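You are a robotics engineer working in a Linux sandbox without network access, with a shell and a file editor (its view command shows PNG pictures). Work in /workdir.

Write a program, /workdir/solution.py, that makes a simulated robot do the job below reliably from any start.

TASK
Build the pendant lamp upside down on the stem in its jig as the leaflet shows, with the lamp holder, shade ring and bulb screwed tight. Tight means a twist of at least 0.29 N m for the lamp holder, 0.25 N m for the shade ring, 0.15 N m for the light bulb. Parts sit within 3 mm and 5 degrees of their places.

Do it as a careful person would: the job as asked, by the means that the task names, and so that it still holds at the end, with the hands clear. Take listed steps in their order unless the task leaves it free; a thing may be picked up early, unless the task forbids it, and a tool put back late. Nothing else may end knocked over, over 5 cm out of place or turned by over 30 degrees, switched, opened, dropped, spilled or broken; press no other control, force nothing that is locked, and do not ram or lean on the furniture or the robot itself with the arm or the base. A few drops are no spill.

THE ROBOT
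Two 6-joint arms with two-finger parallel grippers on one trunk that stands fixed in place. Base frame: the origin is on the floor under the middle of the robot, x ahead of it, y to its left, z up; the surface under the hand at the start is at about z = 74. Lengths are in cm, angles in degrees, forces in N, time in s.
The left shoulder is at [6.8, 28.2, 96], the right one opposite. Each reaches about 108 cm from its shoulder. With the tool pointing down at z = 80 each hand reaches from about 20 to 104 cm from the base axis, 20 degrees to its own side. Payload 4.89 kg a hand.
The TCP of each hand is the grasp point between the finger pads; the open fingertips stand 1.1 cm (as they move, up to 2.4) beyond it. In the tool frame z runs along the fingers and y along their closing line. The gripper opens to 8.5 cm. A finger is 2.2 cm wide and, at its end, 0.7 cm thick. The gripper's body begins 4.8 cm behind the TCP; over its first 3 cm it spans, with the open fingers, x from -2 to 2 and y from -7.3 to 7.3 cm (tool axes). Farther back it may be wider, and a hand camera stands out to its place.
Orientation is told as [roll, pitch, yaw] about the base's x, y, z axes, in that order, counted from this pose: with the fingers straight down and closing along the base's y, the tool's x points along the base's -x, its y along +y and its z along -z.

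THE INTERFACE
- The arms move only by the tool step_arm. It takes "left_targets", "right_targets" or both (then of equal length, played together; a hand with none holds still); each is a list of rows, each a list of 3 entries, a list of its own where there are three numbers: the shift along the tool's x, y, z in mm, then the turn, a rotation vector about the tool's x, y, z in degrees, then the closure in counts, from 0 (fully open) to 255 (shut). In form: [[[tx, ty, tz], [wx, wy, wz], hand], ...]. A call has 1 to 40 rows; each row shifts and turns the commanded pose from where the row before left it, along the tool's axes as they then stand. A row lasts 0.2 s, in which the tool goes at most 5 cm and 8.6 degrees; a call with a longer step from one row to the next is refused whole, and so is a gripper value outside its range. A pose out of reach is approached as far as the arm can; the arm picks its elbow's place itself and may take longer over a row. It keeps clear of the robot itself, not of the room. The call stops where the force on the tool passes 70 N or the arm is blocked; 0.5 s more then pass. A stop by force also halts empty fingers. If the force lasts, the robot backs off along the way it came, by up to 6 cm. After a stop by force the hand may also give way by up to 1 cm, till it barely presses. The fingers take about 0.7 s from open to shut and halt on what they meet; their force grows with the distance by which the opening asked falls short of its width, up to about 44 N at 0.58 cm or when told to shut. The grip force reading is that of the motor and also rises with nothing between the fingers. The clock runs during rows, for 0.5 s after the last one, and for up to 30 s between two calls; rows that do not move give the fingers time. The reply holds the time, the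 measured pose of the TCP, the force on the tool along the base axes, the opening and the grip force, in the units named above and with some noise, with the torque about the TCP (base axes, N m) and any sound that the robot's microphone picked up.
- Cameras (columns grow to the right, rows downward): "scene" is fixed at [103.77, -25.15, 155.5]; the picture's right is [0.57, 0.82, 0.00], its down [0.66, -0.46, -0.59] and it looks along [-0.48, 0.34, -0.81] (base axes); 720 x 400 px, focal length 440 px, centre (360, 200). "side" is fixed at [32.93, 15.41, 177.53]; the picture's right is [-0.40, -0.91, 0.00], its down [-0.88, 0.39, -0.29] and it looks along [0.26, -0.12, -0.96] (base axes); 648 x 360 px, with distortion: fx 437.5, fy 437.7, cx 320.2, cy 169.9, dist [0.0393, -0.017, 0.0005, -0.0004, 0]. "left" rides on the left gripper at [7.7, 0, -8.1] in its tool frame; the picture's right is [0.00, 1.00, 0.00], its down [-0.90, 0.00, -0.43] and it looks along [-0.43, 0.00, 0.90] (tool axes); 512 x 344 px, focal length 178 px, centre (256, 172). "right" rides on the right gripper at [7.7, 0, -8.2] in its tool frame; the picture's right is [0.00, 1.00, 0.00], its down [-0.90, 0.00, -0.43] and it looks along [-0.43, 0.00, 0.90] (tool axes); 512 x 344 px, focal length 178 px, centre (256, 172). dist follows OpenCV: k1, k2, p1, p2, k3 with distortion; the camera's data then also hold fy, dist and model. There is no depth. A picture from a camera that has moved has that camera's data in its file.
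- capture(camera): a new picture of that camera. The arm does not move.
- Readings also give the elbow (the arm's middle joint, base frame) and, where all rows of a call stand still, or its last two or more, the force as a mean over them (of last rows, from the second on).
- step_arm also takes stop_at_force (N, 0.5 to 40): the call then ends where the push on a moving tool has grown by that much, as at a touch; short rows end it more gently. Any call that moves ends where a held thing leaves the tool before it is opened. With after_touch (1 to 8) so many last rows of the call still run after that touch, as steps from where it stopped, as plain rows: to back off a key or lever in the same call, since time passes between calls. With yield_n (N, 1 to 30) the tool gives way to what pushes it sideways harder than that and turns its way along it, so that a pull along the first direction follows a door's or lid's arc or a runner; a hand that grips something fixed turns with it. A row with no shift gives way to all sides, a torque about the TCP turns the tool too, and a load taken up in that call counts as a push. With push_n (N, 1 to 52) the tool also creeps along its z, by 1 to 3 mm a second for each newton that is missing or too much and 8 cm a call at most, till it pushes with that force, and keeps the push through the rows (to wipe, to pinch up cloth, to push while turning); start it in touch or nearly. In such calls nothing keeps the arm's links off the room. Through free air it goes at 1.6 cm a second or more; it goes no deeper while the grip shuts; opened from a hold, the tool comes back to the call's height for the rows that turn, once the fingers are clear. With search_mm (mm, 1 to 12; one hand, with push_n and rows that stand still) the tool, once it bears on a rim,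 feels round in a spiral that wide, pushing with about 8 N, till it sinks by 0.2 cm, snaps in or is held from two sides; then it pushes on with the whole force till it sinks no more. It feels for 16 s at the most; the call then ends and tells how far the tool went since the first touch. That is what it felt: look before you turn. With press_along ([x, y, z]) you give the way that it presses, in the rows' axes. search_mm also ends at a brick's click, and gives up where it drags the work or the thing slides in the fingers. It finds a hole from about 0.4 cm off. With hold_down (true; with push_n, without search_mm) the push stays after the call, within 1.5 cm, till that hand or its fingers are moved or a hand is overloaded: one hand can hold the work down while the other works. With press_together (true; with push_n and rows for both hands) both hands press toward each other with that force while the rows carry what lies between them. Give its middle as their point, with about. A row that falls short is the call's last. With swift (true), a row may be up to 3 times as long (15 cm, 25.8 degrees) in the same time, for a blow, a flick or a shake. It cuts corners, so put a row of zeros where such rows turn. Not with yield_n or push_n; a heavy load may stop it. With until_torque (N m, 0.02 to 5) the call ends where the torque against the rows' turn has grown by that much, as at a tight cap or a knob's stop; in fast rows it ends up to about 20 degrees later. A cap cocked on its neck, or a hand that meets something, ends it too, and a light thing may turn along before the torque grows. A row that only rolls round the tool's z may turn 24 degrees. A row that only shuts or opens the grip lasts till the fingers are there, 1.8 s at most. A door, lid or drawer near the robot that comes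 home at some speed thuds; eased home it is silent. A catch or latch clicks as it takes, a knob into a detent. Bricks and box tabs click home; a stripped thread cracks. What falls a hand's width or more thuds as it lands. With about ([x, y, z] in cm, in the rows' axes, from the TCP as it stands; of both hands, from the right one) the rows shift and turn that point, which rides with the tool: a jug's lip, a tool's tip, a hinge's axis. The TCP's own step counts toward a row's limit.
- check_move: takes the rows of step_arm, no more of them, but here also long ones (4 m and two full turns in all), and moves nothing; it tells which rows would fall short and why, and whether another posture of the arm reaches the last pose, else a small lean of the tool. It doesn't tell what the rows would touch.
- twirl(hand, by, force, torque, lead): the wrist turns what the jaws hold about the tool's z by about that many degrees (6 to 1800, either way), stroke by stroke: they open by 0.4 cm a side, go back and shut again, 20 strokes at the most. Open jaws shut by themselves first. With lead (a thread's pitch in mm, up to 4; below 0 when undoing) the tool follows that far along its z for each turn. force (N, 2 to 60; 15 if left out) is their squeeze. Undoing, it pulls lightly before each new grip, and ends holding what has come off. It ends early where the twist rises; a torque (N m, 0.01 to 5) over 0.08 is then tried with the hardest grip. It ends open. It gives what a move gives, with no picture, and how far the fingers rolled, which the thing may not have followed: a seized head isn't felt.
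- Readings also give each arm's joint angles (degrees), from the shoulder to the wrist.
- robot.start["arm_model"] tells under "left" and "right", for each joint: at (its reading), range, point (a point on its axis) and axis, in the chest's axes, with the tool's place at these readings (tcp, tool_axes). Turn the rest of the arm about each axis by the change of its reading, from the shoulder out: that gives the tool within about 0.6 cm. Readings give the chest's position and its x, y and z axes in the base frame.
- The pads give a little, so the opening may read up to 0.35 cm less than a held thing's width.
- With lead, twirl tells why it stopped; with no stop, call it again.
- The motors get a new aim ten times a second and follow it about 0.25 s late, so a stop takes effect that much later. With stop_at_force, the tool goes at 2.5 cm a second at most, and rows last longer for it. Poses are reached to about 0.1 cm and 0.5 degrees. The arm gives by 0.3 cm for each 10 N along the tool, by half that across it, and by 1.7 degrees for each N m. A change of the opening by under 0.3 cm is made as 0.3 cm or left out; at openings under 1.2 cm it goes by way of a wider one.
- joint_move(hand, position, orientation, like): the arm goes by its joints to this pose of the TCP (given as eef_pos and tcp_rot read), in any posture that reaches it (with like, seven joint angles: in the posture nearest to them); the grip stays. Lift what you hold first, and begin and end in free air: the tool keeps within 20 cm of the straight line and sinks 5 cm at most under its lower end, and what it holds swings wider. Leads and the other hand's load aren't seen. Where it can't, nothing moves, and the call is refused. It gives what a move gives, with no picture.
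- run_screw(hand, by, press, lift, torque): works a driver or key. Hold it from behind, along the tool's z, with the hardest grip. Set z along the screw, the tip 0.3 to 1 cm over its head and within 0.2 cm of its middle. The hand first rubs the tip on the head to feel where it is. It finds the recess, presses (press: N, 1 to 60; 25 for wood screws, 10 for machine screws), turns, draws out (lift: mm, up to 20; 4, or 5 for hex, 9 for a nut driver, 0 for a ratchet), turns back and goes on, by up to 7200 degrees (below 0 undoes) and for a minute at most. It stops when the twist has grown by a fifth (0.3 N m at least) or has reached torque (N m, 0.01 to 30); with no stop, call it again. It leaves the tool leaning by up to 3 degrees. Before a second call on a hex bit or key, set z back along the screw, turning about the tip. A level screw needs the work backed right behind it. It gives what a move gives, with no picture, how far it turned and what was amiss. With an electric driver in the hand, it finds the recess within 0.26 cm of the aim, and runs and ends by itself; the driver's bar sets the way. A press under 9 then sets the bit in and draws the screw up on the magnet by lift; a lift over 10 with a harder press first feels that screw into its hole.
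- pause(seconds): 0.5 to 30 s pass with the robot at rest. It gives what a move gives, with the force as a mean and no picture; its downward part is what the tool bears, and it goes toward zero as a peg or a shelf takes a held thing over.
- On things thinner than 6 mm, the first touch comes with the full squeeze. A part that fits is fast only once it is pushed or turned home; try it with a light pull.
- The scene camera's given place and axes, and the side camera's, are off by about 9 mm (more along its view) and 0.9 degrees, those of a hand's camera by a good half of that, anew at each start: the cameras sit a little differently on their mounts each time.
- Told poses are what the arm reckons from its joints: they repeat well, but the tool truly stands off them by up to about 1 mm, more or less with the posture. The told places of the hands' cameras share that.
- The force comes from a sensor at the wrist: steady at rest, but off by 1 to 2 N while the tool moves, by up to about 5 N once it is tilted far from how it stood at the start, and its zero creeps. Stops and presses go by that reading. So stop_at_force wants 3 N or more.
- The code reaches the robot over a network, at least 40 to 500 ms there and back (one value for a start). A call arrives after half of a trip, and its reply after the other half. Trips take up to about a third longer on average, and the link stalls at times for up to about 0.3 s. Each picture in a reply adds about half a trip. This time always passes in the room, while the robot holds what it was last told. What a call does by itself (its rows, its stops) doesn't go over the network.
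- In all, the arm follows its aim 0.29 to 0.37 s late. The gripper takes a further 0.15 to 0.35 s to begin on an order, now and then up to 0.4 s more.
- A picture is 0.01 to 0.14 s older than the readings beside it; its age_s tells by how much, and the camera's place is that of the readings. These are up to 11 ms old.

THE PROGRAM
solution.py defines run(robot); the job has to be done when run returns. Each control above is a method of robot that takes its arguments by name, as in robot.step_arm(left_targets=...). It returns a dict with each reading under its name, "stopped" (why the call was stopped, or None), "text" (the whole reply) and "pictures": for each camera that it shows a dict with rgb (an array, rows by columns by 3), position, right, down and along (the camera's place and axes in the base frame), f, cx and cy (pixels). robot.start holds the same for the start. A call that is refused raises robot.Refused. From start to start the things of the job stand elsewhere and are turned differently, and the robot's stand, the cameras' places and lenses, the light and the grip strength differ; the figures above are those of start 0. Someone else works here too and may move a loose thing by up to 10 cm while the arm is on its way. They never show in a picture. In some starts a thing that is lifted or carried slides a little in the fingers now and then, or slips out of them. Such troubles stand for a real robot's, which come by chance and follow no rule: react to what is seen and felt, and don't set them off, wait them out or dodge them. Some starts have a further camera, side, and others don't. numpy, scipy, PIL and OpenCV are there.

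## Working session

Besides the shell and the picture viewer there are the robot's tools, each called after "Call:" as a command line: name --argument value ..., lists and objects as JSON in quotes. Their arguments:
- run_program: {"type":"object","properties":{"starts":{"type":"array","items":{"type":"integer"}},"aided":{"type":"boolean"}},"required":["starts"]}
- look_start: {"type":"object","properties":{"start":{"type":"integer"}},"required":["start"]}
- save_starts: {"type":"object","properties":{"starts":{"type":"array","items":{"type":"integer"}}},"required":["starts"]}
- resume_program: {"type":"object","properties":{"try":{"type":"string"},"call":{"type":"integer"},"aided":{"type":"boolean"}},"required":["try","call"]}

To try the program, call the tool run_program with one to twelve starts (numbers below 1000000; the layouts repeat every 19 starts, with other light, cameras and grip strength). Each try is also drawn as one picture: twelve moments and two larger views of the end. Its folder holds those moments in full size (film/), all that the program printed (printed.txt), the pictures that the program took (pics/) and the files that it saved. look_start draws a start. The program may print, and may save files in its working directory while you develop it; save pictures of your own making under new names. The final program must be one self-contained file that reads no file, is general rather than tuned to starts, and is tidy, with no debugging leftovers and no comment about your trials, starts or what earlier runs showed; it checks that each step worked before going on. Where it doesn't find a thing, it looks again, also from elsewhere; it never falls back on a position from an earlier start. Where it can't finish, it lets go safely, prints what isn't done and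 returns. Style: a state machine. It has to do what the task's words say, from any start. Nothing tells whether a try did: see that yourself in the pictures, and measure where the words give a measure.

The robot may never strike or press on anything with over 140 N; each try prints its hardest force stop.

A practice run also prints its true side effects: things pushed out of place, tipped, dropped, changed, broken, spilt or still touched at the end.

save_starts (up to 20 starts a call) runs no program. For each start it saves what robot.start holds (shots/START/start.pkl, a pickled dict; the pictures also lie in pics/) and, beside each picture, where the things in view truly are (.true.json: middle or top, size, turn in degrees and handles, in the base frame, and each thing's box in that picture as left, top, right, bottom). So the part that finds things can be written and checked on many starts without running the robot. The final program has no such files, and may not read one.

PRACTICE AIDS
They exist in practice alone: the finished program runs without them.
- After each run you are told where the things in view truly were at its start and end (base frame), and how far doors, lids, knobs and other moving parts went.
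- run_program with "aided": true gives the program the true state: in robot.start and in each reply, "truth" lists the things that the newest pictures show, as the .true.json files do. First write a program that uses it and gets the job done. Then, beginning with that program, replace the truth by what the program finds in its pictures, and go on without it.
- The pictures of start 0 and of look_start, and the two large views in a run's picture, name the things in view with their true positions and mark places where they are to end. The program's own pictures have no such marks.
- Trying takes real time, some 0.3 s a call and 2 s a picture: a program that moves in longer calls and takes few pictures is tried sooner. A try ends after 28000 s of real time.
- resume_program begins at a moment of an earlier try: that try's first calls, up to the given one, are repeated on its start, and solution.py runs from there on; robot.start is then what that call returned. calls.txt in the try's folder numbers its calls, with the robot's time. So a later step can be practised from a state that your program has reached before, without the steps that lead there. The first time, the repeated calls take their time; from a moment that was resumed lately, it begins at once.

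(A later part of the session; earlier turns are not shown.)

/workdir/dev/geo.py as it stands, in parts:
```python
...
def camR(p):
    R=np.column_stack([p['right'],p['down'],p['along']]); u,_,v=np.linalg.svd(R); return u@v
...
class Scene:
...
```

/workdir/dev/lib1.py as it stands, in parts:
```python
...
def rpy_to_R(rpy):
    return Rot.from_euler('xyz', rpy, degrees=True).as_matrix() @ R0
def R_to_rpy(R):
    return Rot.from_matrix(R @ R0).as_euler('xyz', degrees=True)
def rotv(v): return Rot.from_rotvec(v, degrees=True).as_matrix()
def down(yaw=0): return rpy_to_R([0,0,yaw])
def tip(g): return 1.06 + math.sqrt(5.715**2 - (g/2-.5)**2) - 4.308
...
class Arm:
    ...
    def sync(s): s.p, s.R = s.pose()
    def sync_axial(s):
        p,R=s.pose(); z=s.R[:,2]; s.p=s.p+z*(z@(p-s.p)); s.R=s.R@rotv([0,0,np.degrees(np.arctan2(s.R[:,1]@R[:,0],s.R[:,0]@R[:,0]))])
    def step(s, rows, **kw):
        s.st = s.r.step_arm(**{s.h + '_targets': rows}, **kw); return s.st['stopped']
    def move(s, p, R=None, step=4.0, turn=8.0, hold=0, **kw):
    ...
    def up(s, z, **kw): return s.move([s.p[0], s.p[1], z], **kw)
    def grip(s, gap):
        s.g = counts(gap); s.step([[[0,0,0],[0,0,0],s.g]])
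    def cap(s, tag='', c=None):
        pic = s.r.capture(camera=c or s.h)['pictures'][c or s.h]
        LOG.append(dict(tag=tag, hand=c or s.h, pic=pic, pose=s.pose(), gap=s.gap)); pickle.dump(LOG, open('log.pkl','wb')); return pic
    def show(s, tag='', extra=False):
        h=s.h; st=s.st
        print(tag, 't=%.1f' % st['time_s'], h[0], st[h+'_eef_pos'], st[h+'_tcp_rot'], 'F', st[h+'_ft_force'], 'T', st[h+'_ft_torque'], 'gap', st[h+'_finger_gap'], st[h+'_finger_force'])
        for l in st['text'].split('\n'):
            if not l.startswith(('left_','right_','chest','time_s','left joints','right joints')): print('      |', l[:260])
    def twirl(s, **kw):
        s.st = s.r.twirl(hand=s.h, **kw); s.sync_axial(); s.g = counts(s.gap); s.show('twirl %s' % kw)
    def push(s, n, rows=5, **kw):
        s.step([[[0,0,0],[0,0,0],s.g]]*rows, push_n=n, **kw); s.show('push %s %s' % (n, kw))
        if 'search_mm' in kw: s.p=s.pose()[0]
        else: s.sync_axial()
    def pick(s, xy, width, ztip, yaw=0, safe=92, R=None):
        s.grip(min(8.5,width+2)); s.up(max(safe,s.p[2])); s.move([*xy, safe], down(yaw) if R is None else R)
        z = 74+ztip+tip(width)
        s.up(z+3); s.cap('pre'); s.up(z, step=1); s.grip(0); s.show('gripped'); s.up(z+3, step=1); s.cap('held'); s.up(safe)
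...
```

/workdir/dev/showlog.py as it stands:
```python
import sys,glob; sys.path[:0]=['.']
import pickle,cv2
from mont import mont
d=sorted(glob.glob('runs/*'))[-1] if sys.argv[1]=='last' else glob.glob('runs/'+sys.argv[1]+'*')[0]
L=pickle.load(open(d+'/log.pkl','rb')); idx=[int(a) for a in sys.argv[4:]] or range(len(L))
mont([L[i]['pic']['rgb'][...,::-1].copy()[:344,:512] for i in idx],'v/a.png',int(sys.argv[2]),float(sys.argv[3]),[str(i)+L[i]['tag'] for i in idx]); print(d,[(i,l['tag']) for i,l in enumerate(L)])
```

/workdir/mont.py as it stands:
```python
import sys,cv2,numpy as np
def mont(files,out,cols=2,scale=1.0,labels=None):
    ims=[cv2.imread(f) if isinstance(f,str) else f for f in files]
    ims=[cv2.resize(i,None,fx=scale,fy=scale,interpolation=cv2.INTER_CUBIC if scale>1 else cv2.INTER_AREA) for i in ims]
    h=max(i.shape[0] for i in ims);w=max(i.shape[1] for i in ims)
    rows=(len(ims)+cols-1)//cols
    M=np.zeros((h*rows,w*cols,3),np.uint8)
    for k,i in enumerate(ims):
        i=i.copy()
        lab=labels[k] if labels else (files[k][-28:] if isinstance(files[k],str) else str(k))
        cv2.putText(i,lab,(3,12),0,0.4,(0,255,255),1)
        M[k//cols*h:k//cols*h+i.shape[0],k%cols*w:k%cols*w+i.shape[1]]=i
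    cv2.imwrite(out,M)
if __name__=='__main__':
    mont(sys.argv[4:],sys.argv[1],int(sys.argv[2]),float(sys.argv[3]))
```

View /workdir/v/a.png

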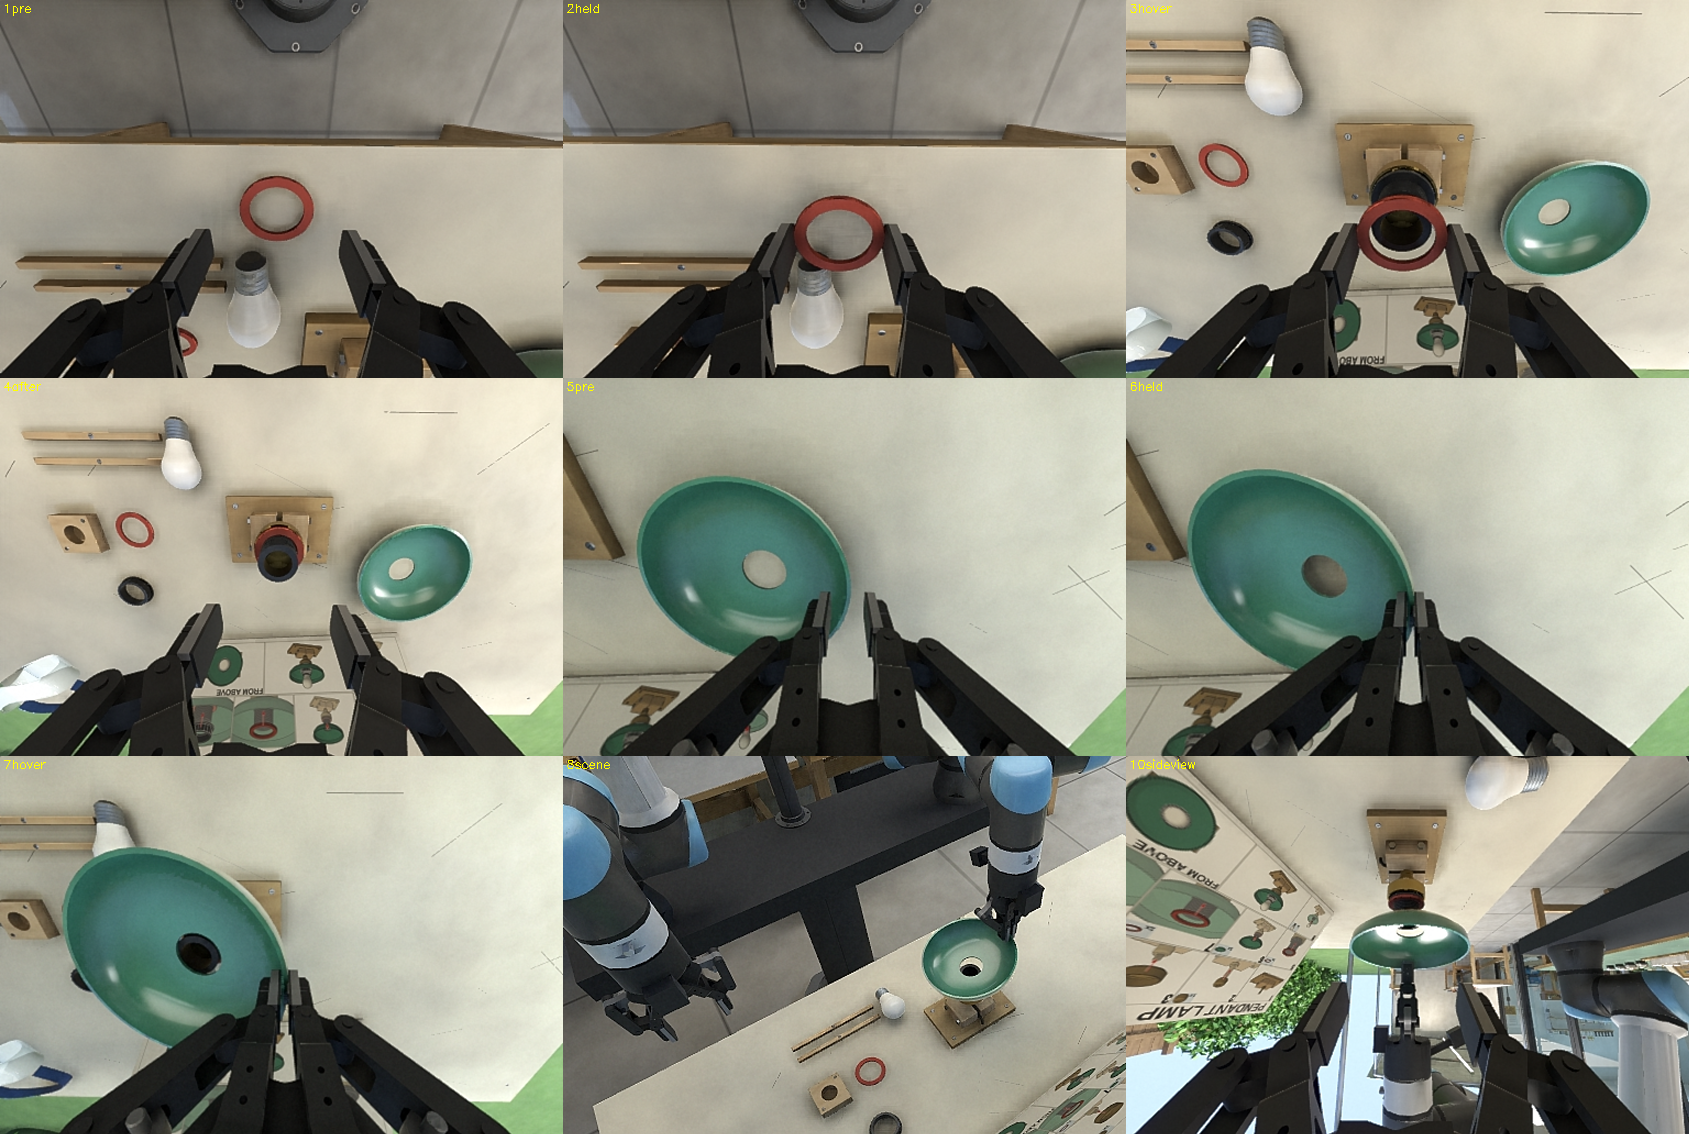

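```bash
cd /workdir; grep -n "" runs/008_start0/calls.txt | sed -n 76,86p | tr '\n' ';'; cat dev/lib1.py > solution.py; cat >> solution.py <<'E'
def truth(robot,a,name):
    rep=robot.capture(camera=a.h)
    T=[t for t in rep['truth'] if t['name']==name] if isinstance(rep['truth'],list) else [t for t in rep['truth']['things'] if t['name']==name]
    print([(t['centre'],t['yaw'],t['tilt']) for t in T]); return T
def run(robot):
    l = Arm(robot,'left'); r = Arm(robot,'right')
    SL=np.array([61.95,5.07]); SR=np.array([61.97,5.02])
    l.move([*SL,l.p[2]],down(2)); l.up(96); l.cap('after'); l.move([60,35,100],down(0))
    l.st=robot.joint_move(hand='left',position=[60,35,100],orientation=[0,0,0],like=l.st['left_joint angles']); l.show('jm')
    r.pick([44.885,-5.335],5.5,0.06,safe=94); off=tip(5.5)+0.06
    r.move([*SR,94]); r.up(74+12.7+0.6+off); r.cap('hover'); r.show('hover')
    r.up(74+8.8+off, step=0.15, stop_at_force=4); r.show('down')
    r.grip(6.5); r.up(96); r.cap('after'); r.move([55,-35,100])
    c=np.array([68.35,25.43])
    l.pick(c+[0,8.2],0.3,2.2,safe=96,R=rpy_to_R([-10,0,0])); off=tip(0.3)+2.2
    l.move([*(SL+[0,8.2]),96]); l.up(74+12.7+1.6+off); l.cap('hover'); l.show('hover')
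    t=truth(robot,l,'glass shade')[0]
    l.move(l.p+[62-t['centre'][0],5-t['centre'][1],0]); t=truth(robot,l,'glass shade')[0]
    l.up(74+9.0+off, step=0.15, stop_at_force=4); l.show('down'); truth(robot,l,'glass shade')
    l.grip(2.0); l.up(98); l.cap('after'); truth(robot,l,'glass shade'); l.move([60,35,100],down(0))
    r.pick([62.15,-17.07],5.5,0.06,safe=94); off=tip(5.5)+0.06
    r.move([*SR,94]); r.up(74+12.7+0.6+off); r.cap('hover'); r.show('hover')
    r.up(74+9.5+off, step=0.15, stop_at_force=4); r.show('down')
    r.grip(6.5); r.up(96); r.cap('after')
    r.pick([72.91,-20.02],4.9,0.45,safe=94); off=tip(4.9)+0.45
    r.move([*SR,94]); r.up(74+12.7+0.6+off); r.cap('hover'); r.show('hover')
    r.up(74+9.5+off, step=0.15, stop_at_force=4); r.show('down')
    r.push(8)
    for k in range(6):
        r.step([[[0,0,0],[0,0,12],255]]*2, push_n=6, until_torque=0.2); r.show('turn'); r.sync_axial()
    r.cap('turned')
E
```

```text
76:76 225.8 s step_arm;77:77 227.3 s step_arm;78:78 228.9 s step_arm;79:79 229.0 s capture;80:80 232.1 s step_arm;81:81 233.6 s step_arm;82:82 234.7 s step_arm;83:83 236.1 s step_arm;84:84 237.8 s step_arm;85:85 237.9 s capture;86:86 239.4 s step_arm;
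```

Call:
resume_program --try "006_start0" --call 58 --aided true

```text
start 0: the program ran to its end; ended at 320 s after 85 calls; force stops 0; side effects: pd ring is still touched; picture: runs/009_start0/film.png
truly, at the start (base frame, cm): brass spacer middle [71.5, -2.9, 74.9], turned -50.0 degrees; brass cup middle [48.0, 8.7, 75.0], turned -126.0 degrees; fibre washer middle [44.9, -5.4, 74.2], turned -90.0 degrees; fibre washer middle [62.2, -17.1, 74.2], turned -97.0 degrees; glass shade middle [68.4, 25.4, 75.8], turned 113.0 degrees; lamp holder middle [48.7, 22.6, 77.0], turned -176.0 degrees; shade ring middle [72.9, -20.0, 74.7], turned 126.0 degrees; light bulb middle [52.3, -7.3, 75.9], turned 115.0 degrees; pendant leaflet middle [92.9, 7.9, 87.3], turned -86.0 degrees
truly, at the end (base frame, cm): fibre washer middle [62.0, 5.0, 83.3], turned -90.0 degrees; fibre washer middle [62.0, 5.0, 84.0], turned -97.0 degrees; glass shade middle [62.0, 5.1, 85.3], turned 110.0 degrees; lamp holder middle [62.0, 5.0, 83.7], turned -165.0 degrees; shade ring middle [62.0, 5.0, 85.9], turned -17.0 degrees; light bulb middle [52.3, -7.3, 75.9], turned 115.0 degrees; pendant leaflet middle [92.9, 7.9, 87.3], turned -86.0 degrees
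s was asked; the commanded pose now lies on the row's line, as far along as t
down t=258.5 l [62.21, 13.38, 88.12] [-9.9, -0.1, -0.1] F [-0.1, 0.2, -1.7] T [0.07, 0.01, 0.01] gap 0.51 41.7
      | stopped in row 36 (left hand): the force on the tool changed by as much as was asked; the commanded pose now lies on the row's line, as far along as the tool got
[([62.0, 5.2, 85.4], 110.0, 2)]
[([62.0, 5.1, 85.3], 110.0, 0)]
gripped t=274.5 r [62.11, -17.01, 76.03] [0.0, 0.0, 0.0] F [0.2, 0.1, 0.2] T [-0.03, 0.03, 0.01] gap 5.44 44.2
hover t=281.1 r [61.96, 5.01, 89.31] [0.0, 0.0, 0.0] F [0.4, 0.0, 0.0] T [-0.01, 0.04, 0.0] gap 5.44 43.6
   STOP stopped in row 26 (right hand): the force on the tool changed by as much as was asked; the commanded pose now lies on the row's line, as far along as 
down t=287.2 r [61.95, 5.06, 85.8] [0.0, 0.0, 0.0] F [0.2, -0.1, 1.5] T [0.05, -0.01, 0.01] gap 5.44 43.9
      | stopped in row 26 (right hand): the force on the tool changed by as much as was asked; the commanded pose now lies on the row's line, as far along as the tool got
gripped t=300.9 r [72.86, -20.01, 76.51] [0.0, 0.0, 0.0] F [0.4, 0.2, 0.0] T [-0.03, 0.04, 0.01] gap 4.77 43.3
hover t=307.8 r [61.91, 5.04, 89.91] [0.0, 0.0, 0.0] F [0.3, -0.2, 0.1] T [0.03, 0.04, 0.0] gap 4.77 43.9
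   STOP stopped in row 9 (right hand): the force on the tool changed by as much as was asked; the commanded pose now lies on the row's line, as far along as t
down t=310.5 r [61.96, 5.13, 89.0] [0.0, 0.0, 0.0] F [0.5, 0.2, 0.7] T [-0.04, 0.05, -0.01] gap 4.77 43.5
      | stopped in row 9 (right hand): the force on the tool changed by as much as was asked; the commanded pose now lies on the row's line, as far along as the tool got
push 8 {} t=312.3 r [61.97, 5.14, 88.99] [-0.2, 0.0, 0.0] F [-1.1, -0.5, 8.3] T [-0.19, 0.15, -0.02] gap 4.77 43.7
turn t=313.6 r [61.96, 5.1, 88.51] [-0.2, 0.0, -24.1] F [0.3, 0.2, 0.1] T [-0.04, 0.01, 0.01] gap 4.77 43.6
turn t=314.8 r [61.98, 5.1, 88.09] [0.2, 0.1, -48.0] F [0.0, 0.0, 0.1] T [-0.01, -0.01, 0.0] gap 4.77 44.0
turn t=316.1 r [61.99, 5.05, 87.7] [0.0, -0.1, -72.1] F [0.1, -1.3, 2.9] T [-0.05, 0.02, 0.03] gap 4.77 44.0
turn t=317.3 r [62.01, 5.05, 87.68] [0.0, -0.1, -95.8] F [-0.1, -0.7, 4.6] T [-0.05, 0.08, 0.04] gap 4.77 43.5
turn t=318.6 r [62.03, 5.04, 87.67] [0.0, -0.1, -119.9] F [-0.1, -0.8, 4.7] T [-0.04, 0.06, 0.04] gap 4.77 43.3
turn t=319.8 r [62.04, 5.03, 87.65] [0.0, -0.1, -144.0] F [1.8, -1.8, 4.4] T [-0.1, 0.05, 0.05] gap 4.77 43.7
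```

```bash
cd /workdir; head -22 $(ls -d runs/* | tail -1)/printed.txt | grep -v STOP | cut -c1-150
```

```text
jm t=202.2 l [59.98, 34.93, 100.02] [0.1, -0.1, -0.1] F [0.2, 0.2, -0.9] T [-0.01, 0.02, 0.0] gap 5.63 0.0
gripped t=213.1 r [44.89, -5.32, 76.11] [0.0, 0.0, 0.0] F [0.0, 0.1, 0.5] T [-0.02, -0.02, 0.0] gap 5.47 44.0
hover t=219.5 r [62.04, 5.07, 89.34] [0.0, 0.0, 0.0] F [0.1, 0.1, 0.2] T [-0.02, 0.01, 0.0] gap 5.47 43.3
down t=226.6 r [62.02, 5.06, 85.2] [0.0, 0.0, 0.0] F [0.1, 0.0, 0.6] T [0.0, -0.03, 0.01] gap 5.47 44.1
      | stopped in row 30 (right hand): the force on the tool changed by as much as was asked; the commanded pose now lies on the row's line, as far a
gripped t=242.2 l [68.41, 33.62, 78.72] [-9.5, -0.2, -0.1] F [0.8, 1.0, -0.3] T [0.03, 0.12, 0.01] gap 0.51 41.8
hover t=248.8 l [61.91, 13.26, 92.89] [-9.8, -0.1, -0.1] F [0.7, 0.4, -2.0] T [0.08, 0.08, 0.0] gap 0.51 42.0
[([61.7, 5.1, 90.0], 110.0, 1)]
[([62.0, 5.0, 90.0], 110.0, 1)]
down t=258.5 l [62.21, 13.38, 88.12] [-9.9, -0.1, -0.1] F [-0.1, 0.2, -1.7] T [0.07, 0.01, 0.01] gap 0.51 41.7
      | stopped in row 36 (left hand): the force on the tool changed by as much as was asked; the commanded pose now lies on the row's line, as far al
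[([62.0, 5.2, 85.4], 110.0, 2)]
[([62.0, 5.1, 85.3], 110.0, 0)]
gripped t=274.5 r [62.11, -17.01, 76.03] [0.0, 0.0, 0.0] F [0.2, 0.1, 0.2] T [-0.03, 0.03, 0.01] gap 5.44 44.2
hover t=281.1 r [61.96, 5.01, 89.31] [0.0, 0.0, 0.0] F [0.4, 0.0, 0.0] T [-0.01, 0.04, 0.0] gap 5.44 43.6
down t=287.2 r [61.95, 5.06, 85.8] [0.0, 0.0, 0.0] F [0.2, -0.1, 1.5] T [0.05, -0.01, 0.01] gap 5.44 43.9
      | stopped in row 26 (right hand): the force on the tool changed by as much as was asked; the commanded pose now lies on the row's line, as far a
gripped t=300.9 r [72.86, -20.01, 76.51] [0.0, 0.0, 0.0] F [0.4, 0.2, 0.0] T [-0.03, 0.04, 0.01] gap 4.77 43.3
hover t=307.8 r [61.91, 5.04, 89.91] [0.0, 0.0, 0.0] F [0.3, -0.2, 0.1] T [0.03, 0.04, 0.0] gap 4.77 43.9
```

```bash
cd /workdir; cat > dev/fit4.py <<'E'
import sys; sys.path[:0]=['dev','.']
from fit3 import *
par=pickle.load(open('dev/par3.pkl','rb')); V=range(len(L))
par.update(stand=np.array([62.1,-24.9,0]),std=np.array([2.55,2.55,1.9,1.45]))
s=Scene(L,par,models,usetool=True)
s.fit(['stand','hole'],V,['stand','std'],rngs=(4,3,2,1.5),maxd=28)
E
python3 dev/fit4.py; tail -2 runs/009_start0/calls.txt; cat dev/lib1.py > solution.py; cat >> solution.py <<'E'
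def truth(robot,a,name):
    rep=robot.capture(camera=a.h)
    T=[t for t in rep['truth'] if t['name']==name] if isinstance(rep['truth'],list) else [t for t in rep['truth']['things'] if t['name']==name]
    print([(t['centre'],t['yaw'],t['tilt']) for t in T]); return T
def run(robot):
    l = Arm(robot,'left'); r = Arm(robot,'right')
    SR=np.array([61.97,5.02])
    def yaw(): return R_to_rpy(r.R)[2]
    r.grip(6.0); r.move([*SR,r.p[2]],down(0)); r.move(r.p,down(170)); 
    for k in range(8):
        r.grip(0); r.show('grip')
        rows=[[[0,0,0],[0,0,20],255]]*15
        stop=r.step(rows,push_n=4,until_torque=0.2); r.show('stroke'); r.sync_axial()
        if stop: break
        r.grip(6.0); r.move([*SR,r.p[2]],down(20),turn=8); r.move(r.p,down(170))
    for k in range(5):
        r.step([[[0,0,0],[0,0,3],255]]+[[[0,0,0],[0,0,0],255]]*2); r.show('turn')
        if r.st['right_ft_torque'][2]>0.5: break
    r.grip(6.5); r.sync(); r.up(98); r.cap('after')
    r.move(r.p,down(0))
    r.st=robot.joint_move(hand='right',position=[55,-15,98],orientation=[0,0,0],like=r.st['right_joint angles']); r.p=np.array([55,-15,98.]); r.R=down(0)
    r.cap('bulb'); truth(robot,r,'light bulb')
E
```

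```text
median 0.164 n 606 {'stand': [62.407, -24.911, 0.002], 'std': [2.76, 2.786, 1.714, 1.384]}
142 319.8 s step_arm
143 320.0 s capture
```

Call:
resume_program --try "009_start0" --call 142 --aided true

```text
start 0: the program ran to its end; ended at 420 s after 36 calls; force stops 0; side effects: none; picture: runs/010_start0/film.png
truly, at the start (base frame, cm): brass spacer middle [71.5, -2.9, 74.9], turned -50.0 degrees; brass cup middle [48.0, 8.7, 75.0], turned -126.0 degrees; fibre washer middle [44.9, -5.4, 74.2], turned -90.0 degrees; fibre washer middle [62.2, -17.1, 74.2], turned -97.0 degrees; glass shade middle [68.4, 25.4, 75.8], turned 113.0 degrees; lamp holder middle [48.7, 22.6, 77.0], turned -176.0 degrees; shade ring middle [72.9, -20.0, 74.7], turned 126.0 degrees; light bulb middle [52.3, -7.3, 75.9], turned 115.0 degrees; pendant leaflet middle [92.9, 7.9, 87.3], turned -86.0 degrees
truly, at the end (base frame, cm): brass cup middle [62.0, 5.0, 81.4], turned -126.0 degrees; fibre washer middle [62.0, 5.0, 83.3], turned -110.0 degrees; fibre washer middle [62.0, 5.0, 84.0], turned -119.0 degrees; glass shade middle [62.1, 5.1, 85.3], turned 90.0 degrees; lamp holder middle [62.0, 5.0, 83.7], turned 176.0 degrees; shade ring middle [62.0, 5.0, 84.9], turned 98.0 degrees; light bulb middle [52.3, -7.3, 75.9], turned 115.0 degrees
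grip t=334.9 r [62.01, 5.02, 87.51] [0.0, -0.1, 169.8] F [0.0, -0.4, 2.5] T [0.0, 0.02, 0.0] gap 4.77 42.9
stroke t=338.8 r [61.97, 5.02, 87.31] [0.0, -0.1, -130.2] F [-0.3, -0.5, 5.2] T [-0.03, 0.05, 0.06] gap 4.77 42.6
grip t=352.1 r [62.0, 5.02, 87.32] [0.0, 0.1, 169.7] F [0.4, -0.3, 2.4] T [-0.01, 0.07, 0.01] gap 4.77 43.7
stroke t=355.9 r [61.99, 5.03, 87.1] [0.0, 0.1, -130.3] F [-0.2, -0.4, 5.2] T [-0.03, 0.01, 0.03] gap 4.77 43.9
grip t=369.4 r [62.0, 5.02, 87.12] [0.1, 0.2, 170.2] F [-0.4, -0.4, 3.2] T [-0.05, 0.08, -0.02] gap 4.77 43.1
stroke t=373.2 r [62.0, 5.03, 86.92] [0.1, 0.0, -129.8] F [0.0, -0.8, 4.2] T [0.02, 0.06, 0.05] gap 4.77 43.0
grip t=386.5 r [61.99, 5.02, 86.9] [0.1, 0.2, 169.7] F [-0.2, -0.2, 2.3] T [-0.02, 0.0, -0.01] gap 4.77 43.9
stroke t=390.4 r [62.0, 5.03, 86.68] [0.1, -0.1, -130.3] F [0.3, -0.1, 2.7] T [-0.03, 0.02, 0.05] gap 4.77 43.7
grip t=403.8 r [62.0, 5.01, 86.7] [0.0, 0.2, 170.0] F [0.1, 0.0, 2.6] T [-0.08, 0.03, 0.0] gap 4.77 43.6
stroke t=405.9 r [61.97, 4.97, 86.62] [0.0, 0.1, 59.0] F [-0.8, -0.8, 1.5] T [0.27, 0.3, -0.3] gap 4.64 40.6
      | stopped in row 8 (right hand): the torque grew by the amount asked; the commanded pose is now the measured one
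turn t=407.3 r [61.96, 4.97, 86.62] [0.0, 0.1, 59.9] F [6.3, -1.3, -0.1] T [0.47, 0.69, -0.01] gap 4.64 39.9
turn t=408.8 r [61.97, 4.98, 86.62] [0.1, 0.1, 57.3] F [0.5, 0.7, -0.5] T [-0.54, -0.72, 0.34] gap 4.64 39.5
turn t=410.3 r [61.98, 4.99, 86.62] [0.1, 0.1, 54.5] F [-3.0, 0.4, 2.1] T [0.49, 0.32, 0.35] gap 4.64 40.1
turn t=411.8 r [61.98, 5.01, 86.62] [0.0, 0.0, 51.6] F [3.7, -1.9, -0.5] T [-0.15, 0.14, 0.52] gap 4.64 40.6
[([52.3, -7.3, 75.9], 115.0, 80)]
```

```bash
cd /workdir; tail -2 runs/010_start0/calls.txt; cat dev/lib1.py > solution.py; cat >> solution.py <<'E'
def truth(robot,a,name):
    rep=robot.capture(camera=a.h)
    T=[t for t in rep['truth'] if t['name']==name] if isinstance(rep['truth'],list) else [t for t in rep['truth']['things'] if t['name']==name]
    print([(t['centre'],t['yaw'],t['tilt']) for t in T]); return T
def run(robot):
    l = Arm(robot,'left'); r = Arm(robot,'right')
    SR=np.array([61.97,5.02]); ST=np.array([62.42,-24.96])
    r.p=np.array([55,-15,98.]); r.R=down(0)
    r.grip(6.0); r.move([53.85,-7.2,98],down(1.3)); r.up(81); r.cap('pre'); r.up(77.3,step=1); r.grip(4.2); r.show('grip'); r.up(80,step=1); r.cap('held')
    r.move([53.85,-14,80]); r.up(84); r.move([64,-42,84],down(-90)); r.up(77.0,step=.2,stop_at_force=3); r.show('laid'); r.grip(6.3); r.up(86); r.cap('laid')
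    t=truth(robot,r,'light bulb')[0]
    G=np.array([t['centre'][0],t['centre'][1]-1.64,76.25])
    R=rotv([45,0,0])@down(-90); z=R[:,2]
    r.move(G-z*8,R); r.cap('pre2'); r.move(G-z*1.0,step=1); r.grip(4.2); r.show('grip'); r.up(82,step=1); r.cap('held2'); truth(robot,r,'light bulb')
    R=rpy_to_R([0,-34.7,0]); z=R[:,2]
    r.up(88); r.move(np.r_[ST,84]-z*1.0,R); r.cap('over'); t=truth(robot,r,'light bulb')[0]
    r.move(r.p+[62.4-t['centre'][0],-24.9-t['centre'][1],0]); t=truth(robot,r,'light bulb')[0]
    r.up(78,step=.2,stop_at_force=3); r.show('in stand'); truth(robot,r,'light bulb')
    r.grip(6.5); r.move(r.p-z*6); r.cap('stood'); truth(robot,r,'light bulb')
    r.move([*ST,88],down(0)); r.cap('above'); truth(robot,r,'light bulb')
E
```

```text
177 419.3 s capture
178 419.6 s capture
```

Call:
resume_program --try "010_start0" --call 178 --aided true

```text
start 0: the program ran to its end; ended at 473 s after 38 calls; force stops 0; side effects: none; picture: runs/011_start0/film.png
truly, at the start (base frame, cm): brass spacer middle [71.5, -2.9, 74.9], turned -50.0 degrees; brass cup middle [48.0, 8.7, 75.0], turned -126.0 degrees; fibre washer middle [44.9, -5.4, 74.2], turned -90.0 degrees; fibre washer middle [62.2, -17.1, 74.2], turned -97.0 degrees; glass shade middle [68.4, 25.4, 75.8], turned 113.0 degrees; lamp holder middle [48.7, 22.6, 77.0], turned -176.0 degrees; shade ring middle [72.9, -20.0, 74.7], turned 126.0 degrees; light bulb middle [52.3, -7.3, 75.9], turned 115.0 degrees; pendant leaflet middle [92.9, 7.9, 87.3], turned -86.0 degrees
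truly, at the end (base frame, cm): fibre washer middle [62.0, 5.0, 84.0], turned -119.0 degrees; glass shade middle [62.1, 5.1, 85.3], turned 90.0 degrees; lamp holder middle [62.0, 5.0, 83.7], turned 176.0 degrees; shade ring middle [62.0, 5.0, 84.9], turned 98.0 degrees; light bulb middle [62.5, -25.0, 78.3], turned 162.0 degrees; safety goggles middle [97.1, -43.9, 77.7], turned -65.0 degrees; pendant leaflet middle [92.9, 7.9, 87.3], turned -86.0 degrees
grip t=427.7 r [53.88, -7.18, 77.3] [0.1, 0.0, 1.1] F [0.3, 0.2, 0.4] T [-0.02, 0.03, 0.0] gap 4.45 16.9
   STOP stopped in row 35 (right hand): the force on the tool changed by as much as was asked; the commanded pose now lies on the row's line, as far along as 
laid t=442.8 r [64.03, -42.04, 77.44] [-0.3, -0.1, -89.9] F [0.1, 0.3, -0.8] T [-0.07, 0.01, -0.02] gap 4.45 21.3
      | stopped in row 35 (right hand): the force on the tool changed by as much as was asked; the commanded pose now lies on the row's line, as far along as the tool got
[([63.6, -40.3, 75.9], 31.0, 80)]
grip t=452.8 r [63.53, -42.59, 76.95] [-0.1, 45.1, -90.0] F [-1.2, -1.8, 0.7] T [0.15, -0.15, -0.11] gap 4.4 18.5
[([63.5, -40.2, 80.9], 30.0, 79)]
[([62.4, -25.0, 82.2], 162.0, 1)]
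[([62.4, -24.9, 82.3], 162.0, 1)]
   STOP stopped in row 23 (right hand): the force on the tool changed by as much as was asked; the commanded pose now lies on the row's line, as far along as 
in stand t=467.4 r [61.84, -24.87, 80.84] [-0.2, -34.6, 0.0] F [0.7, 1.8, -1.7] T [-0.23, -0.17, -0.17] gap 4.4 18.8
      | stopped in row 23 (right hand): the force on the tool changed by as much as was asked; the commanded pose now lies on the row's line, as far along as the tool got
[([62.5, -24.9, 78.3], 162.0, 1)]
[([62.5, -25.0, 78.3], 162.0, 0)]
[([62.5, -25.0, 78.3], 162.0, 0)]
```

```bash
cd /workdir; python3 dev/showlog.py last 4 0.85
```

```text
runs/011_start0 [(0, 'pre'), (1, 'held'), (2, 'laid'), (3, 'pre2'), (4, 'held2'), (5, 'over'), (6, 'stood'), (7, 'above')]
```

View /workdir/v/a.png

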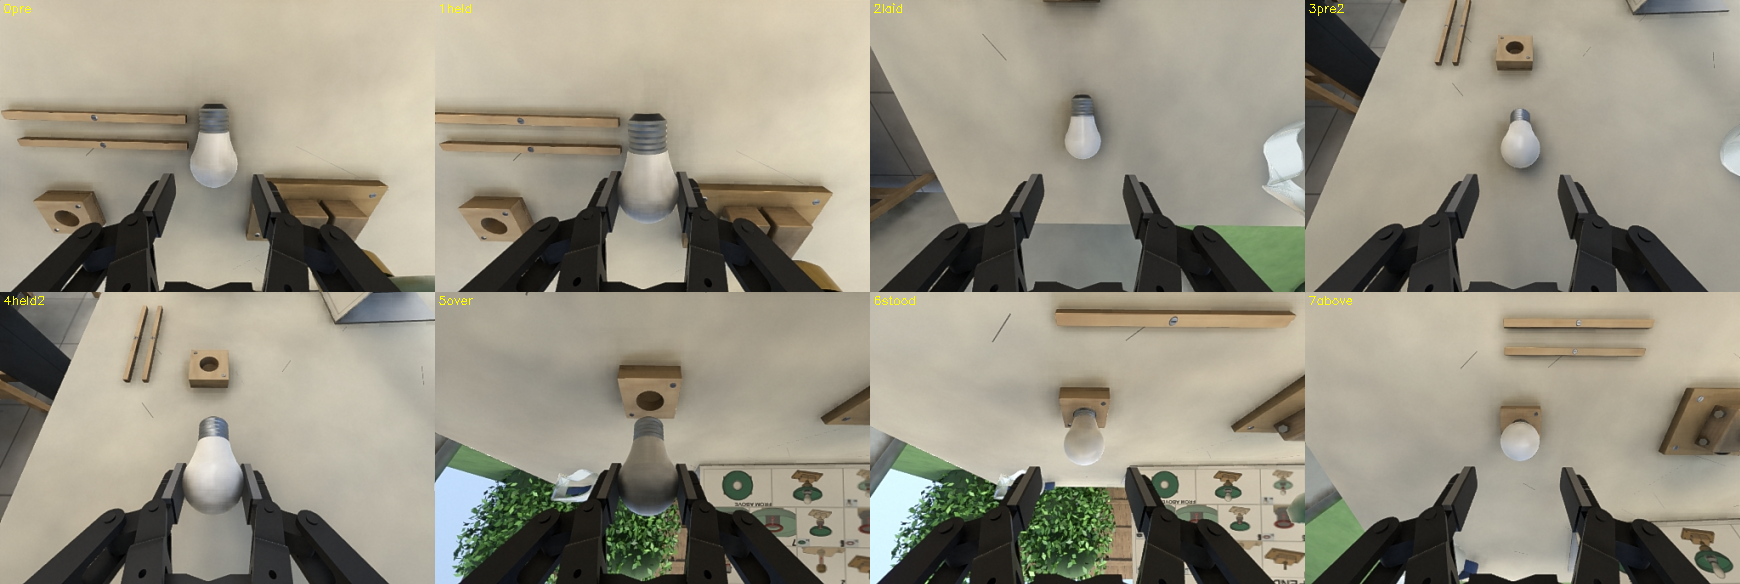

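```bash
cd /workdir; tail -1 runs/011_start0/calls.txt; cat dev/lib1.py > solution.py; cat >> solution.py <<'E'
def truth(robot,a,name):
    rep=robot.capture(camera=a.h)
    T=[t for t in rep['truth'] if t['name']==name] if isinstance(rep['truth'],list) else [t for t in rep['truth']['things'] if t['name']==name]
    print([(t['centre'],t['yaw'],t['tilt']) for t in T]); return T
def run(robot):
    l = Arm(robot,'left'); r = Arm(robot,'right')
    SR=np.array([61.97,5.02]); ST=np.array([62.42,-24.96])
    r.p=np.r_[ST,88.]; r.R=down(0)
    r.move([62.47,-25,81.0],step=2); r.grip(0); r.show('grip'); r.up(85,step=1); r.cap('held'); truth(robot,r,'light bulb')
    r.up(96); r.move([*SR,96]); r.up(94.2); r.cap('hover'); truth(robot,r,'light bulb')
    r.up(90,step=.15,stop_at_force=4); r.show('down'); truth(robot,r,'light bulb')
    r.push(6)
    for k in range(4):
        r.step([[[0,0,0],[0,0,12],255]]*3, push_n=4, until_torque=0.1); r.show('turn'); r.sync_axial()
    truth(robot,r,'light bulb')
    r.twirl(by=1800,force=20,torque=0.22,lead=3.6); truth(robot,r,'light bulb')
    r.grip(0); r.show('grip')
    for k in range(14):
        r.step([[[0,0,0],[0,0,3],255]]+[[[0,0,0],[0,0,0],255]]*2); r.show('turn'); truth(robot,r,'light bulb')
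    r.grip(6.5); r.up(102); r.cap('done')
E
```

```text
216 473.0 s capture
```

Call:
resume_program --try "011_start0" --call 216 --aided true

```text
start 0: the program ran to its end; ended at 592 s after 52 calls; force stops 0; side effects: none; picture: runs/012_start0/film.png
truly, at the start (base frame, cm): brass spacer middle [71.5, -2.9, 74.9], turned -50.0 degrees; brass cup middle [48.0, 8.7, 75.0], turned -126.0 degrees; fibre washer middle [44.9, -5.4, 74.2], turned -90.0 degrees; fibre washer middle [62.2, -17.1, 74.2], turned -97.0 degrees; glass shade middle [68.4, 25.4, 75.8], turned 113.0 degrees; lamp holder middle [48.7, 22.6, 77.0], turned -176.0 degrees; shade ring middle [72.9, -20.0, 74.7], turned 126.0 degrees; light bulb middle [52.3, -7.3, 75.9], turned 115.0 degrees; pendant leaflet middle [92.9, 7.9, 87.3], turned -86.0 degrees
truly, at the end (base frame, cm): fibre washer middle [62.0, 5.0, 84.0], turned -119.0 degrees; glass shade middle [62.1, 5.1, 85.3], turned 91.0 degrees; lamp holder middle [62.0, 5.0, 83.7], turned 176.0 degrees; shade ring middle [62.0, 5.0, 84.9], turned 98.0 degrees; light bulb middle [62.0, 5.0, 88.6], turned -162.0 degrees; pendant leaflet middle [92.9, 7.9, 87.3], turned -86.0 degrees
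04] gap 4.45 42.6
turn t=495.0 r [62.07, 5.08, 93.22] [0.1, 0.4, -143.7] F [4.0, 1.1, 3.3] T [0.11, -0.05, 0.04] gap 4.45 43.1
[([62.0, 5.0, 89.5], 23.0, 0)]
twirl {'by': 1800, 'force': 20, 'torque': 0.22, 'lead': 3.6} t=562.2 r [61.95, 5.01, 92.4] [0.6, 0.2, -123.3] F [0.5, 0.5, -0.1] T [-0.07, 0.04, 0.02] gap 6.53 0.1
      | fingers rolled: 880.0
      | strokes: 6
[([62.0, 5.0, 88.6], -138.0, 0)]
grip t=564.8 r [61.95, 5.02, 92.4] [0.6, 0.1, -123.3] F [0.1, 0.6, -0.1] T [-0.01, 0.06, 0.05] gap 4.4 42.6
turn t=566.2 r [61.95, 5.02, 92.4] [0.6, 0.1, -126.3] F [0.5, 0.3, 0.2] T [-0.03, 0.05, 0.03] gap 4.4 43.3
[([62.0, 5.0, 88.6], -141.0, 0)]
turn t=567.9 r [61.95, 5.02, 92.4] [0.6, 0.1, -129.4] F [0.2, 0.0, 0.1] T [0.01, 0.02, 0.02] gap 4.4 42.8
[([62.0, 5.0, 88.6], -144.0, 0)]
turn t=569.5 r [61.95, 5.03, 92.4] [0.6, 0.1, -132.5] F [0.3, 0.2, 0.0] T [-0.03, 0.04, 0.04] gap 4.4 43.1
[([62.0, 5.0, 88.6], -147.0, 0)]
turn t=571.2 r [61.95, 5.03, 92.39] [0.6, 0.1, -135.2] F [0.8, 0.5, 0.3] T [-0.05, 0.12, 0.04] gap 4.4 43.3
[([62.0, 5.0, 88.6], -150.0, 0)]
turn t=573.0 r [61.95, 5.03, 92.39] [0.6, 0.1, -138.2] F [0.4, 0.1, 0.4] T [-0.01, 0.06, 0.02] gap 4.4 43.2
[([62.0, 5.0, 88.6], -153.0, 0)]
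turn t=574.6 r [61.95, 5.03, 92.39] [0.6, 0.1, -141.3] F [0.5, 0.2, 0.0] T [-0.02, 0.06, 0.03] gap 4.4 42.8
[([62.0, 5.0, 88.6], -156.0, 0)]
turn t=576.3 r [61.94, 5.02, 92.39] [0.5, 0.5, -144.3] F [0.3, 0.0, 0.7] T [-0.05, 0.02, 0.03] gap 4.4 42.5
[([62.0, 5.0, 88.6], -159.0, 0)]
turn t=578.0 r [61.96, 5.0, 92.41] [0.1, 0.5, -145.9] F [0.8, 3.2, 0.5] T [-0.04, -0.05, 0.03] gap 4.35 42.5
[([62.0, 5.0, 88.6], -160.0, 0)]
turn t=579.7 r [61.97, 4.99, 92.41] [0.0, 0.5, -145.9] F [-1.4, 4.6, 0.3] T [-0.01, -0.02, 0.03] gap 4.35 42.0
[([62.0, 5.0, 88.6], -160.0, 0)]
turn t=581.4 r [61.97, 4.98, 92.42] [-0.2, 0.6, -146.2] F [-1.3, 8.2, 0.3] T [0.04, 0.01, 0.03] gap 4.35 41.7
[([62.0, 5.0, 88.6], -161.0, 0)]
turn t=583.0 r [61.98, 4.97, 92.43] [-0.3, 0.6, -146.2] F [-3.4, 9.6, 0.2] T [0.05, -0.01, 0.04] gap 4.35 41.5
[([62.0, 5.0, 88.6], -161.0, 0)]
turn t=584.7 r [62.0, 4.92, 92.45] [-1.2, 0.7, -146.4] F [-3.7, 13.3, 1.5] T [0.24, 0.08, -0.01] gap 4.32 40.6
[([62.0, 5.0, 88.6], -161.0, 0)]
turn t=586.5 r [62.01, 4.92, 92.46] [-1.2, 0.7, -146.5] F [-6.0, 14.5, 1.8] T [0.23, 0.08, 0.04] gap 4.32 40.5
[([62.0, 5.0, 88.6], -161.0, 0)]
turn t=588.2 r [62.02, 4.89, 92.48] [-1.8, 0.9, -146.8] F [-6.3, 17.8, 1.7] T [0.14, 0.05, 0.03] gap 4.32 39.5
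[([62.0, 5.0, 88.6], -162.0, 0)]
```

```bash
cd /workdir; head -32 $(ls -d runs/* | tail -1)/printed.txt | grep -v STOP | cut -c1-130
```

```text
grip t=475.4 r [62.39, -24.98, 81.92] [0.1, 0.0, -0.2] F [0.3, 0.5, 0.4] T [-0.09, 0.0, 0.0] gap 4.48 43.3
[([62.6, -25.0, 82.2], 166.0, 0)]
[([62.1, 5.0, 91.4], 166.0, 0)]
down t=486.7 r [61.85, 5.01, 93.36] [0.1, 0.0, -0.2] F [0.1, 0.1, 0.4] T [-0.02, 0.06, 0.0] gap 4.45 43.0
      | stopped in row 14 (right hand): the force on the tool changed by as much as was asked; the commanded pose now lies on the 
[([62.0, 5.0, 89.7], 166.0, 0)]
push 6 {} t=488.8 r [61.85, 5.01, 93.36] [0.1, 0.0, -0.2] F [-2.8, 0.4, 6.4] T [-0.01, 0.09, -0.03] gap 4.45 42.9
turn t=490.6 r [61.87, 5.09, 93.32] [0.0, 0.1, -35.7] F [-2.2, 1.5, 4.1] T [-0.05, 0.05, 0.04] gap 4.45 43.6
turn t=492.1 r [61.95, 5.11, 93.29] [0.0, 0.3, -71.5] F [0.5, 4.1, 3.8] T [-0.03, 0.06, 0.04] gap 4.45 43.0
turn t=493.5 r [62.02, 5.12, 93.25] [0.1, 0.2, -107.7] F [4.1, 4.5, 1.3] T [0.12, -0.05, 0.04] gap 4.45 42.6
turn t=495.0 r [62.07, 5.08, 93.22] [0.1, 0.4, -143.7] F [4.0, 1.1, 3.3] T [0.11, -0.05, 0.04] gap 4.45 43.1
[([62.0, 5.0, 89.5], 23.0, 0)]
twirl {'by': 1800, 'force': 20, 'torque': 0.22, 'lead': 3.6} t=562.2 r [61.95, 5.01, 92.4] [0.6, 0.2, -123.3] F [0.5, 0.5, -0.1] T
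      | fingers rolled: 880.0
      | strokes: 6
[([62.0, 5.0, 88.6], -138.0, 0)]
grip t=564.8 r [61.95, 5.02, 92.4] [0.6, 0.1, -123.3] F [0.1, 0.6, -0.1] T [-0.01, 0.06, 0.05] gap 4.4 42.6
turn t=566.2 r [61.95, 5.02, 92.4] [0.6, 0.1, -126.3] F [0.5, 0.3, 0.2] T [-0.03, 0.05, 0.03] gap 4.4 43.3
[([62.0, 5.0, 88.6], -141.0, 0)]
turn t=567.9 r [61.95, 5.02, 92.4] [0.6, 0.1, -129.4] F [0.2, 0.0, 0.1] T [0.01, 0.02, 0.02] gap 4.4 42.8
[([62.0, 5.0, 88.6], -144.0, 0)]
turn t=569.5 r [61.95, 5.03, 92.4] [0.6, 0.1, -132.5] F [0.3, 0.2, 0.0] T [-0.03, 0.04, 0.04] gap 4.4 43.1
[([62.0, 5.0, 88.6], -147.0, 0)]
turn t=571.2 r [61.95, 5.03, 92.39] [0.6, 0.1, -135.2] F [0.8, 0.5, 0.3] T [-0.05, 0.12, 0.04] gap 4.4 43.3
[([62.0, 5.0, 88.6], -150.0, 0)]
turn t=573.0 r [61.95, 5.03, 92.39] [0.6, 0.1, -138.2] F [0.4, 0.1, 0.4] T [-0.01, 0.06, 0.02] gap 4.4 43.2
[([62.0, 5.0, 88.6], -153.0, 0)]
turn t=574.6 r [61.95, 5.03, 92.39] [0.6, 0.1, -141.3] F [0.5, 0.2, 0.0] T [-0.02, 0.06, 0.03] gap 4.4 42.8
[([62.0, 5.0, 88.6], -156.0, 0)]
turn t=576.3 r [61.94, 5.02, 92.39] [0.5, 0.5, -144.3] F [0.3, 0.0, 0.7] T [-0.05, 0.02, 0.03] gap 4.4 42.5
[([62.0, 5.0, 88.6], -159.0, 0)]
```

```bash
cd /workdir; ls runs; ls dev; sed -n 228,240p runs/012_start0/calls.txt | tr '\n' ';'; grep -n twirl runs/012_start0/calls.txt
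```

```text
002_start0
003_start0
004_start0
005_start0
006_start0
007_start0
008_start0
009_start0
010_start0
011_start0
012_start0
ba.py
cal0.pkl
fit0.py
fit1.py
fit2.py
fit3.py
fit4.py
geo.py
lib0.py
lib1.py
par0.pkl
par1.pkl
par3.pkl
showlog.py
228 486.8 s capture;229 488.8 s step_arm;230 490.6 s step_arm;231 492.1 s step_arm;232 493.5 s step_arm;233 495.0 s step_arm;234 495.1 s capture;235 562.2 s twirl;236 562.4 s capture;237 564.8 s step_arm;238 566.2 s step_arm;239 566.4 s capture;240 567.9 s step_arm;57:57 146.5 s twirl
58:58 196.0 s twirl
235:235 562.2 s twirl
```

```bash
cd /workdir; cat dev/lib1.py > solution.py; cat >> solution.py <<'E'
def truth(robot,a,name):
    rep=robot.capture(camera=a.h)
    T=[t for t in rep['truth'] if t['name']==name]
    return [(t['centre'][2],t['yaw'],t['tilt']) for t in T]
def run(robot):
    l = Arm(robot,'left'); r = Arm(robot,'right')
    SR=np.array([61.97,5.02])
    r.move([*SR,r.p[2]],down(0)); r.move(r.p,down(170)); r.grip(0)
    for k in range(8):
        stop=r.step([[[0,0,0.04],[0,0,4],255]]*10,until_torque=0.06); r.show('stroke'); r.sync_axial()
        if stop: break
    print(truth(robot,r,'light bulb'))
    for k in range(22):
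        r.step([[[0,0,0],[0,0,3],255]]+[[[0,0,0],[0,0,0],255]]*2); s=r.st
        print(s['right_tcp_rot'][2],s['right_eef_pos'][2],s['right_ft_torque'][2],s['right_finger_gap'],truth(robot,r,'light bulb'),[x for x in s['text'].split('\n') if not x.startswith(('left','right','chest','time'))])
    r.grip(6.5); r.sync(); r.up(102); r.cap('done')
E
```

```text
(no output)
```

Call:
resume_program --try "012_start0" --call 236 --aided true

```text
start 0: the program ran to its end; ended at 621 s after 52 calls; force stops 0; side effects: none; picture: runs/013_start0/film.png
truly, at the start (base frame, cm): brass spacer middle [71.5, -2.9, 74.9], turned -50.0 degrees; brass cup middle [48.0, 8.7, 75.0], turned -126.0 degrees; fibre washer middle [44.9, -5.4, 74.2], turned -90.0 degrees; fibre washer middle [62.2, -17.1, 74.2], turned -97.0 degrees; glass shade middle [68.4, 25.4, 75.8], turned 113.0 degrees; lamp holder middle [48.7, 22.6, 77.0], turned -176.0 degrees; shade ring middle [72.9, -20.0, 74.7], turned 126.0 degrees; light bulb middle [52.3, -7.3, 75.9], turned 115.0 degrees; pendant leaflet middle [92.9, 7.9, 87.3], turned -86.0 degrees
truly, at the end (base frame, cm): fibre washer middle [62.0, 5.0, 84.0], turned -122.0 degrees; glass shade middle [62.1, 5.1, 85.3], turned 88.0 degrees; lamp holder middle [62.0, 5.0, 83.7], turned 173.0 degrees; shade ring middle [62.0, 5.0, 84.9], turned 95.0 degrees; light bulb middle [62.0, 5.0, 88.6], turned 163.0 degrees; pendant leaflet middle [92.9, 7.9, 87.3], turned -86.0 degrees
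stroke t=577.5 r [61.96, 5.06, 92.33] [-0.1, -0.1, 137.8] F [0.1, 0.4, 0.0] T [-0.07, 0.0, -0.09] gap 4.4 43.1
      | stopped in row 9 (right hand): the torque grew by the amount asked; the commanded pose is now the measured one
[(88.6, -170.0, 0)]
135.2 92.33 0.12 4.4 [(88.6, -172.0, 0)] []
132.3 92.33 0.14 4.4 [(88.6, -175.0, 0)] []
129.4 92.32 0.17 4.4 [(88.6, -178.0, 0)] []
126.5 92.32 0.19 4.4 [(88.6, 179.0, 0)] []
123.5 92.32 0.24 4.4 [(88.6, 176.0, 0)] []
120.7 92.32 0.25 4.4 [(88.6, 173.0, 0)] []
117.6 92.32 0.27 4.4 [(88.6, 170.0, 0)] []
114.5 92.32 0.27 4.4 [(88.6, 167.0, 0)] []
112.0 92.38 0.56 4.35 [(88.6, 166.0, 0)] []
109.0 92.49 0.51 4.24 [(88.6, 166.0, 0)] []
106.0 92.59 0.44 4.16 [(88.6, 165.0, 0)] []
103.3 92.68 0.62 4.08 [(88.6, 165.0, 0)] []
100.4 92.73 0.73 4.03 [(88.6, 165.0, 0)] []
97.5 92.78 0.79 4.0 [(88.6, 165.0, 0)] []
94.1 92.84 0.66 3.97 [(88.6, 164.0, 0)] []
91.2 92.91 0.61 3.92 [(88.6, 164.0, 0)] []
87.9 92.98 0.51 3.84 [(88.6, 164.0, 0)] []
85.3 93.02 0.55 3.81 [(88.6, 164.0, 0)] []
82.4 93.05 0.66 3.76 [(88.6, 164.0, 0)] []
79.2 93.09 0.67 3.76 [(88.6, 163.0, 0)] []
76.8 93.12 0.93 3.71 [(88.6, 163.0, 0)] []
73.2 93.17 0.68 3.71 [(88.6, 163.0, 0)] []
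```

```bash
cd /workdir; cat > dev/ortho0.py <<'E'
import sys; sys.path[:0]=['dev','.']
from geo import *
from mont import mont
def ortho(p,z=75,sc=4):
    X,Y=np.meshgrid(np.arange(100,34,-1/sc),np.arange(58,-58,-1/sc),indexing='ij')
    P=np.c_[X.ravel(),Y.ravel(),np.full(X.size,z)]; c=(P-p['position'])@camR(p)
    uv=(c[:,:2]/c[:,2:]*p['f']+[p['cx']-.5,p['cy']-.5]).reshape(*X.shape,2).astype(np.float32)
    return cv2.remap(p['rgb'][...,::-1],uv[...,0],uv[...,1],cv2.INTER_LINEAR),Y
ims=[]
for i in range(19):
    s=pickle.load(open(f'shots/{i}/start.pkl','rb'))
    a,Y=ortho(s['pictures']['left']); b,_=ortho(s['pictures']['right'])
    m=(s['left_eef_pos'][1]+s['right_eef_pos'][1])/2
    im=np.where((Y>m)[...,None],a,b).copy()
    for y in range(-40,41,20): cv2.putText(im,str(y),((58-y)*4-6,260),0,.35,(0,0,255)); cv2.line(im,((58-y)*4,244),((58-y)*4,250),(0,0,255))
    for x in (40,60,80): cv2.putText(im,'-%d'%x,(0,(100-x)*4+4),0,.35,(0,0,255))
    ims.append(im)
mont(ims,'v/a.png',4,1.0,[str(i) for i in range(19)])
E
python3 dev/ortho0.py
```

```text
(no output)
```

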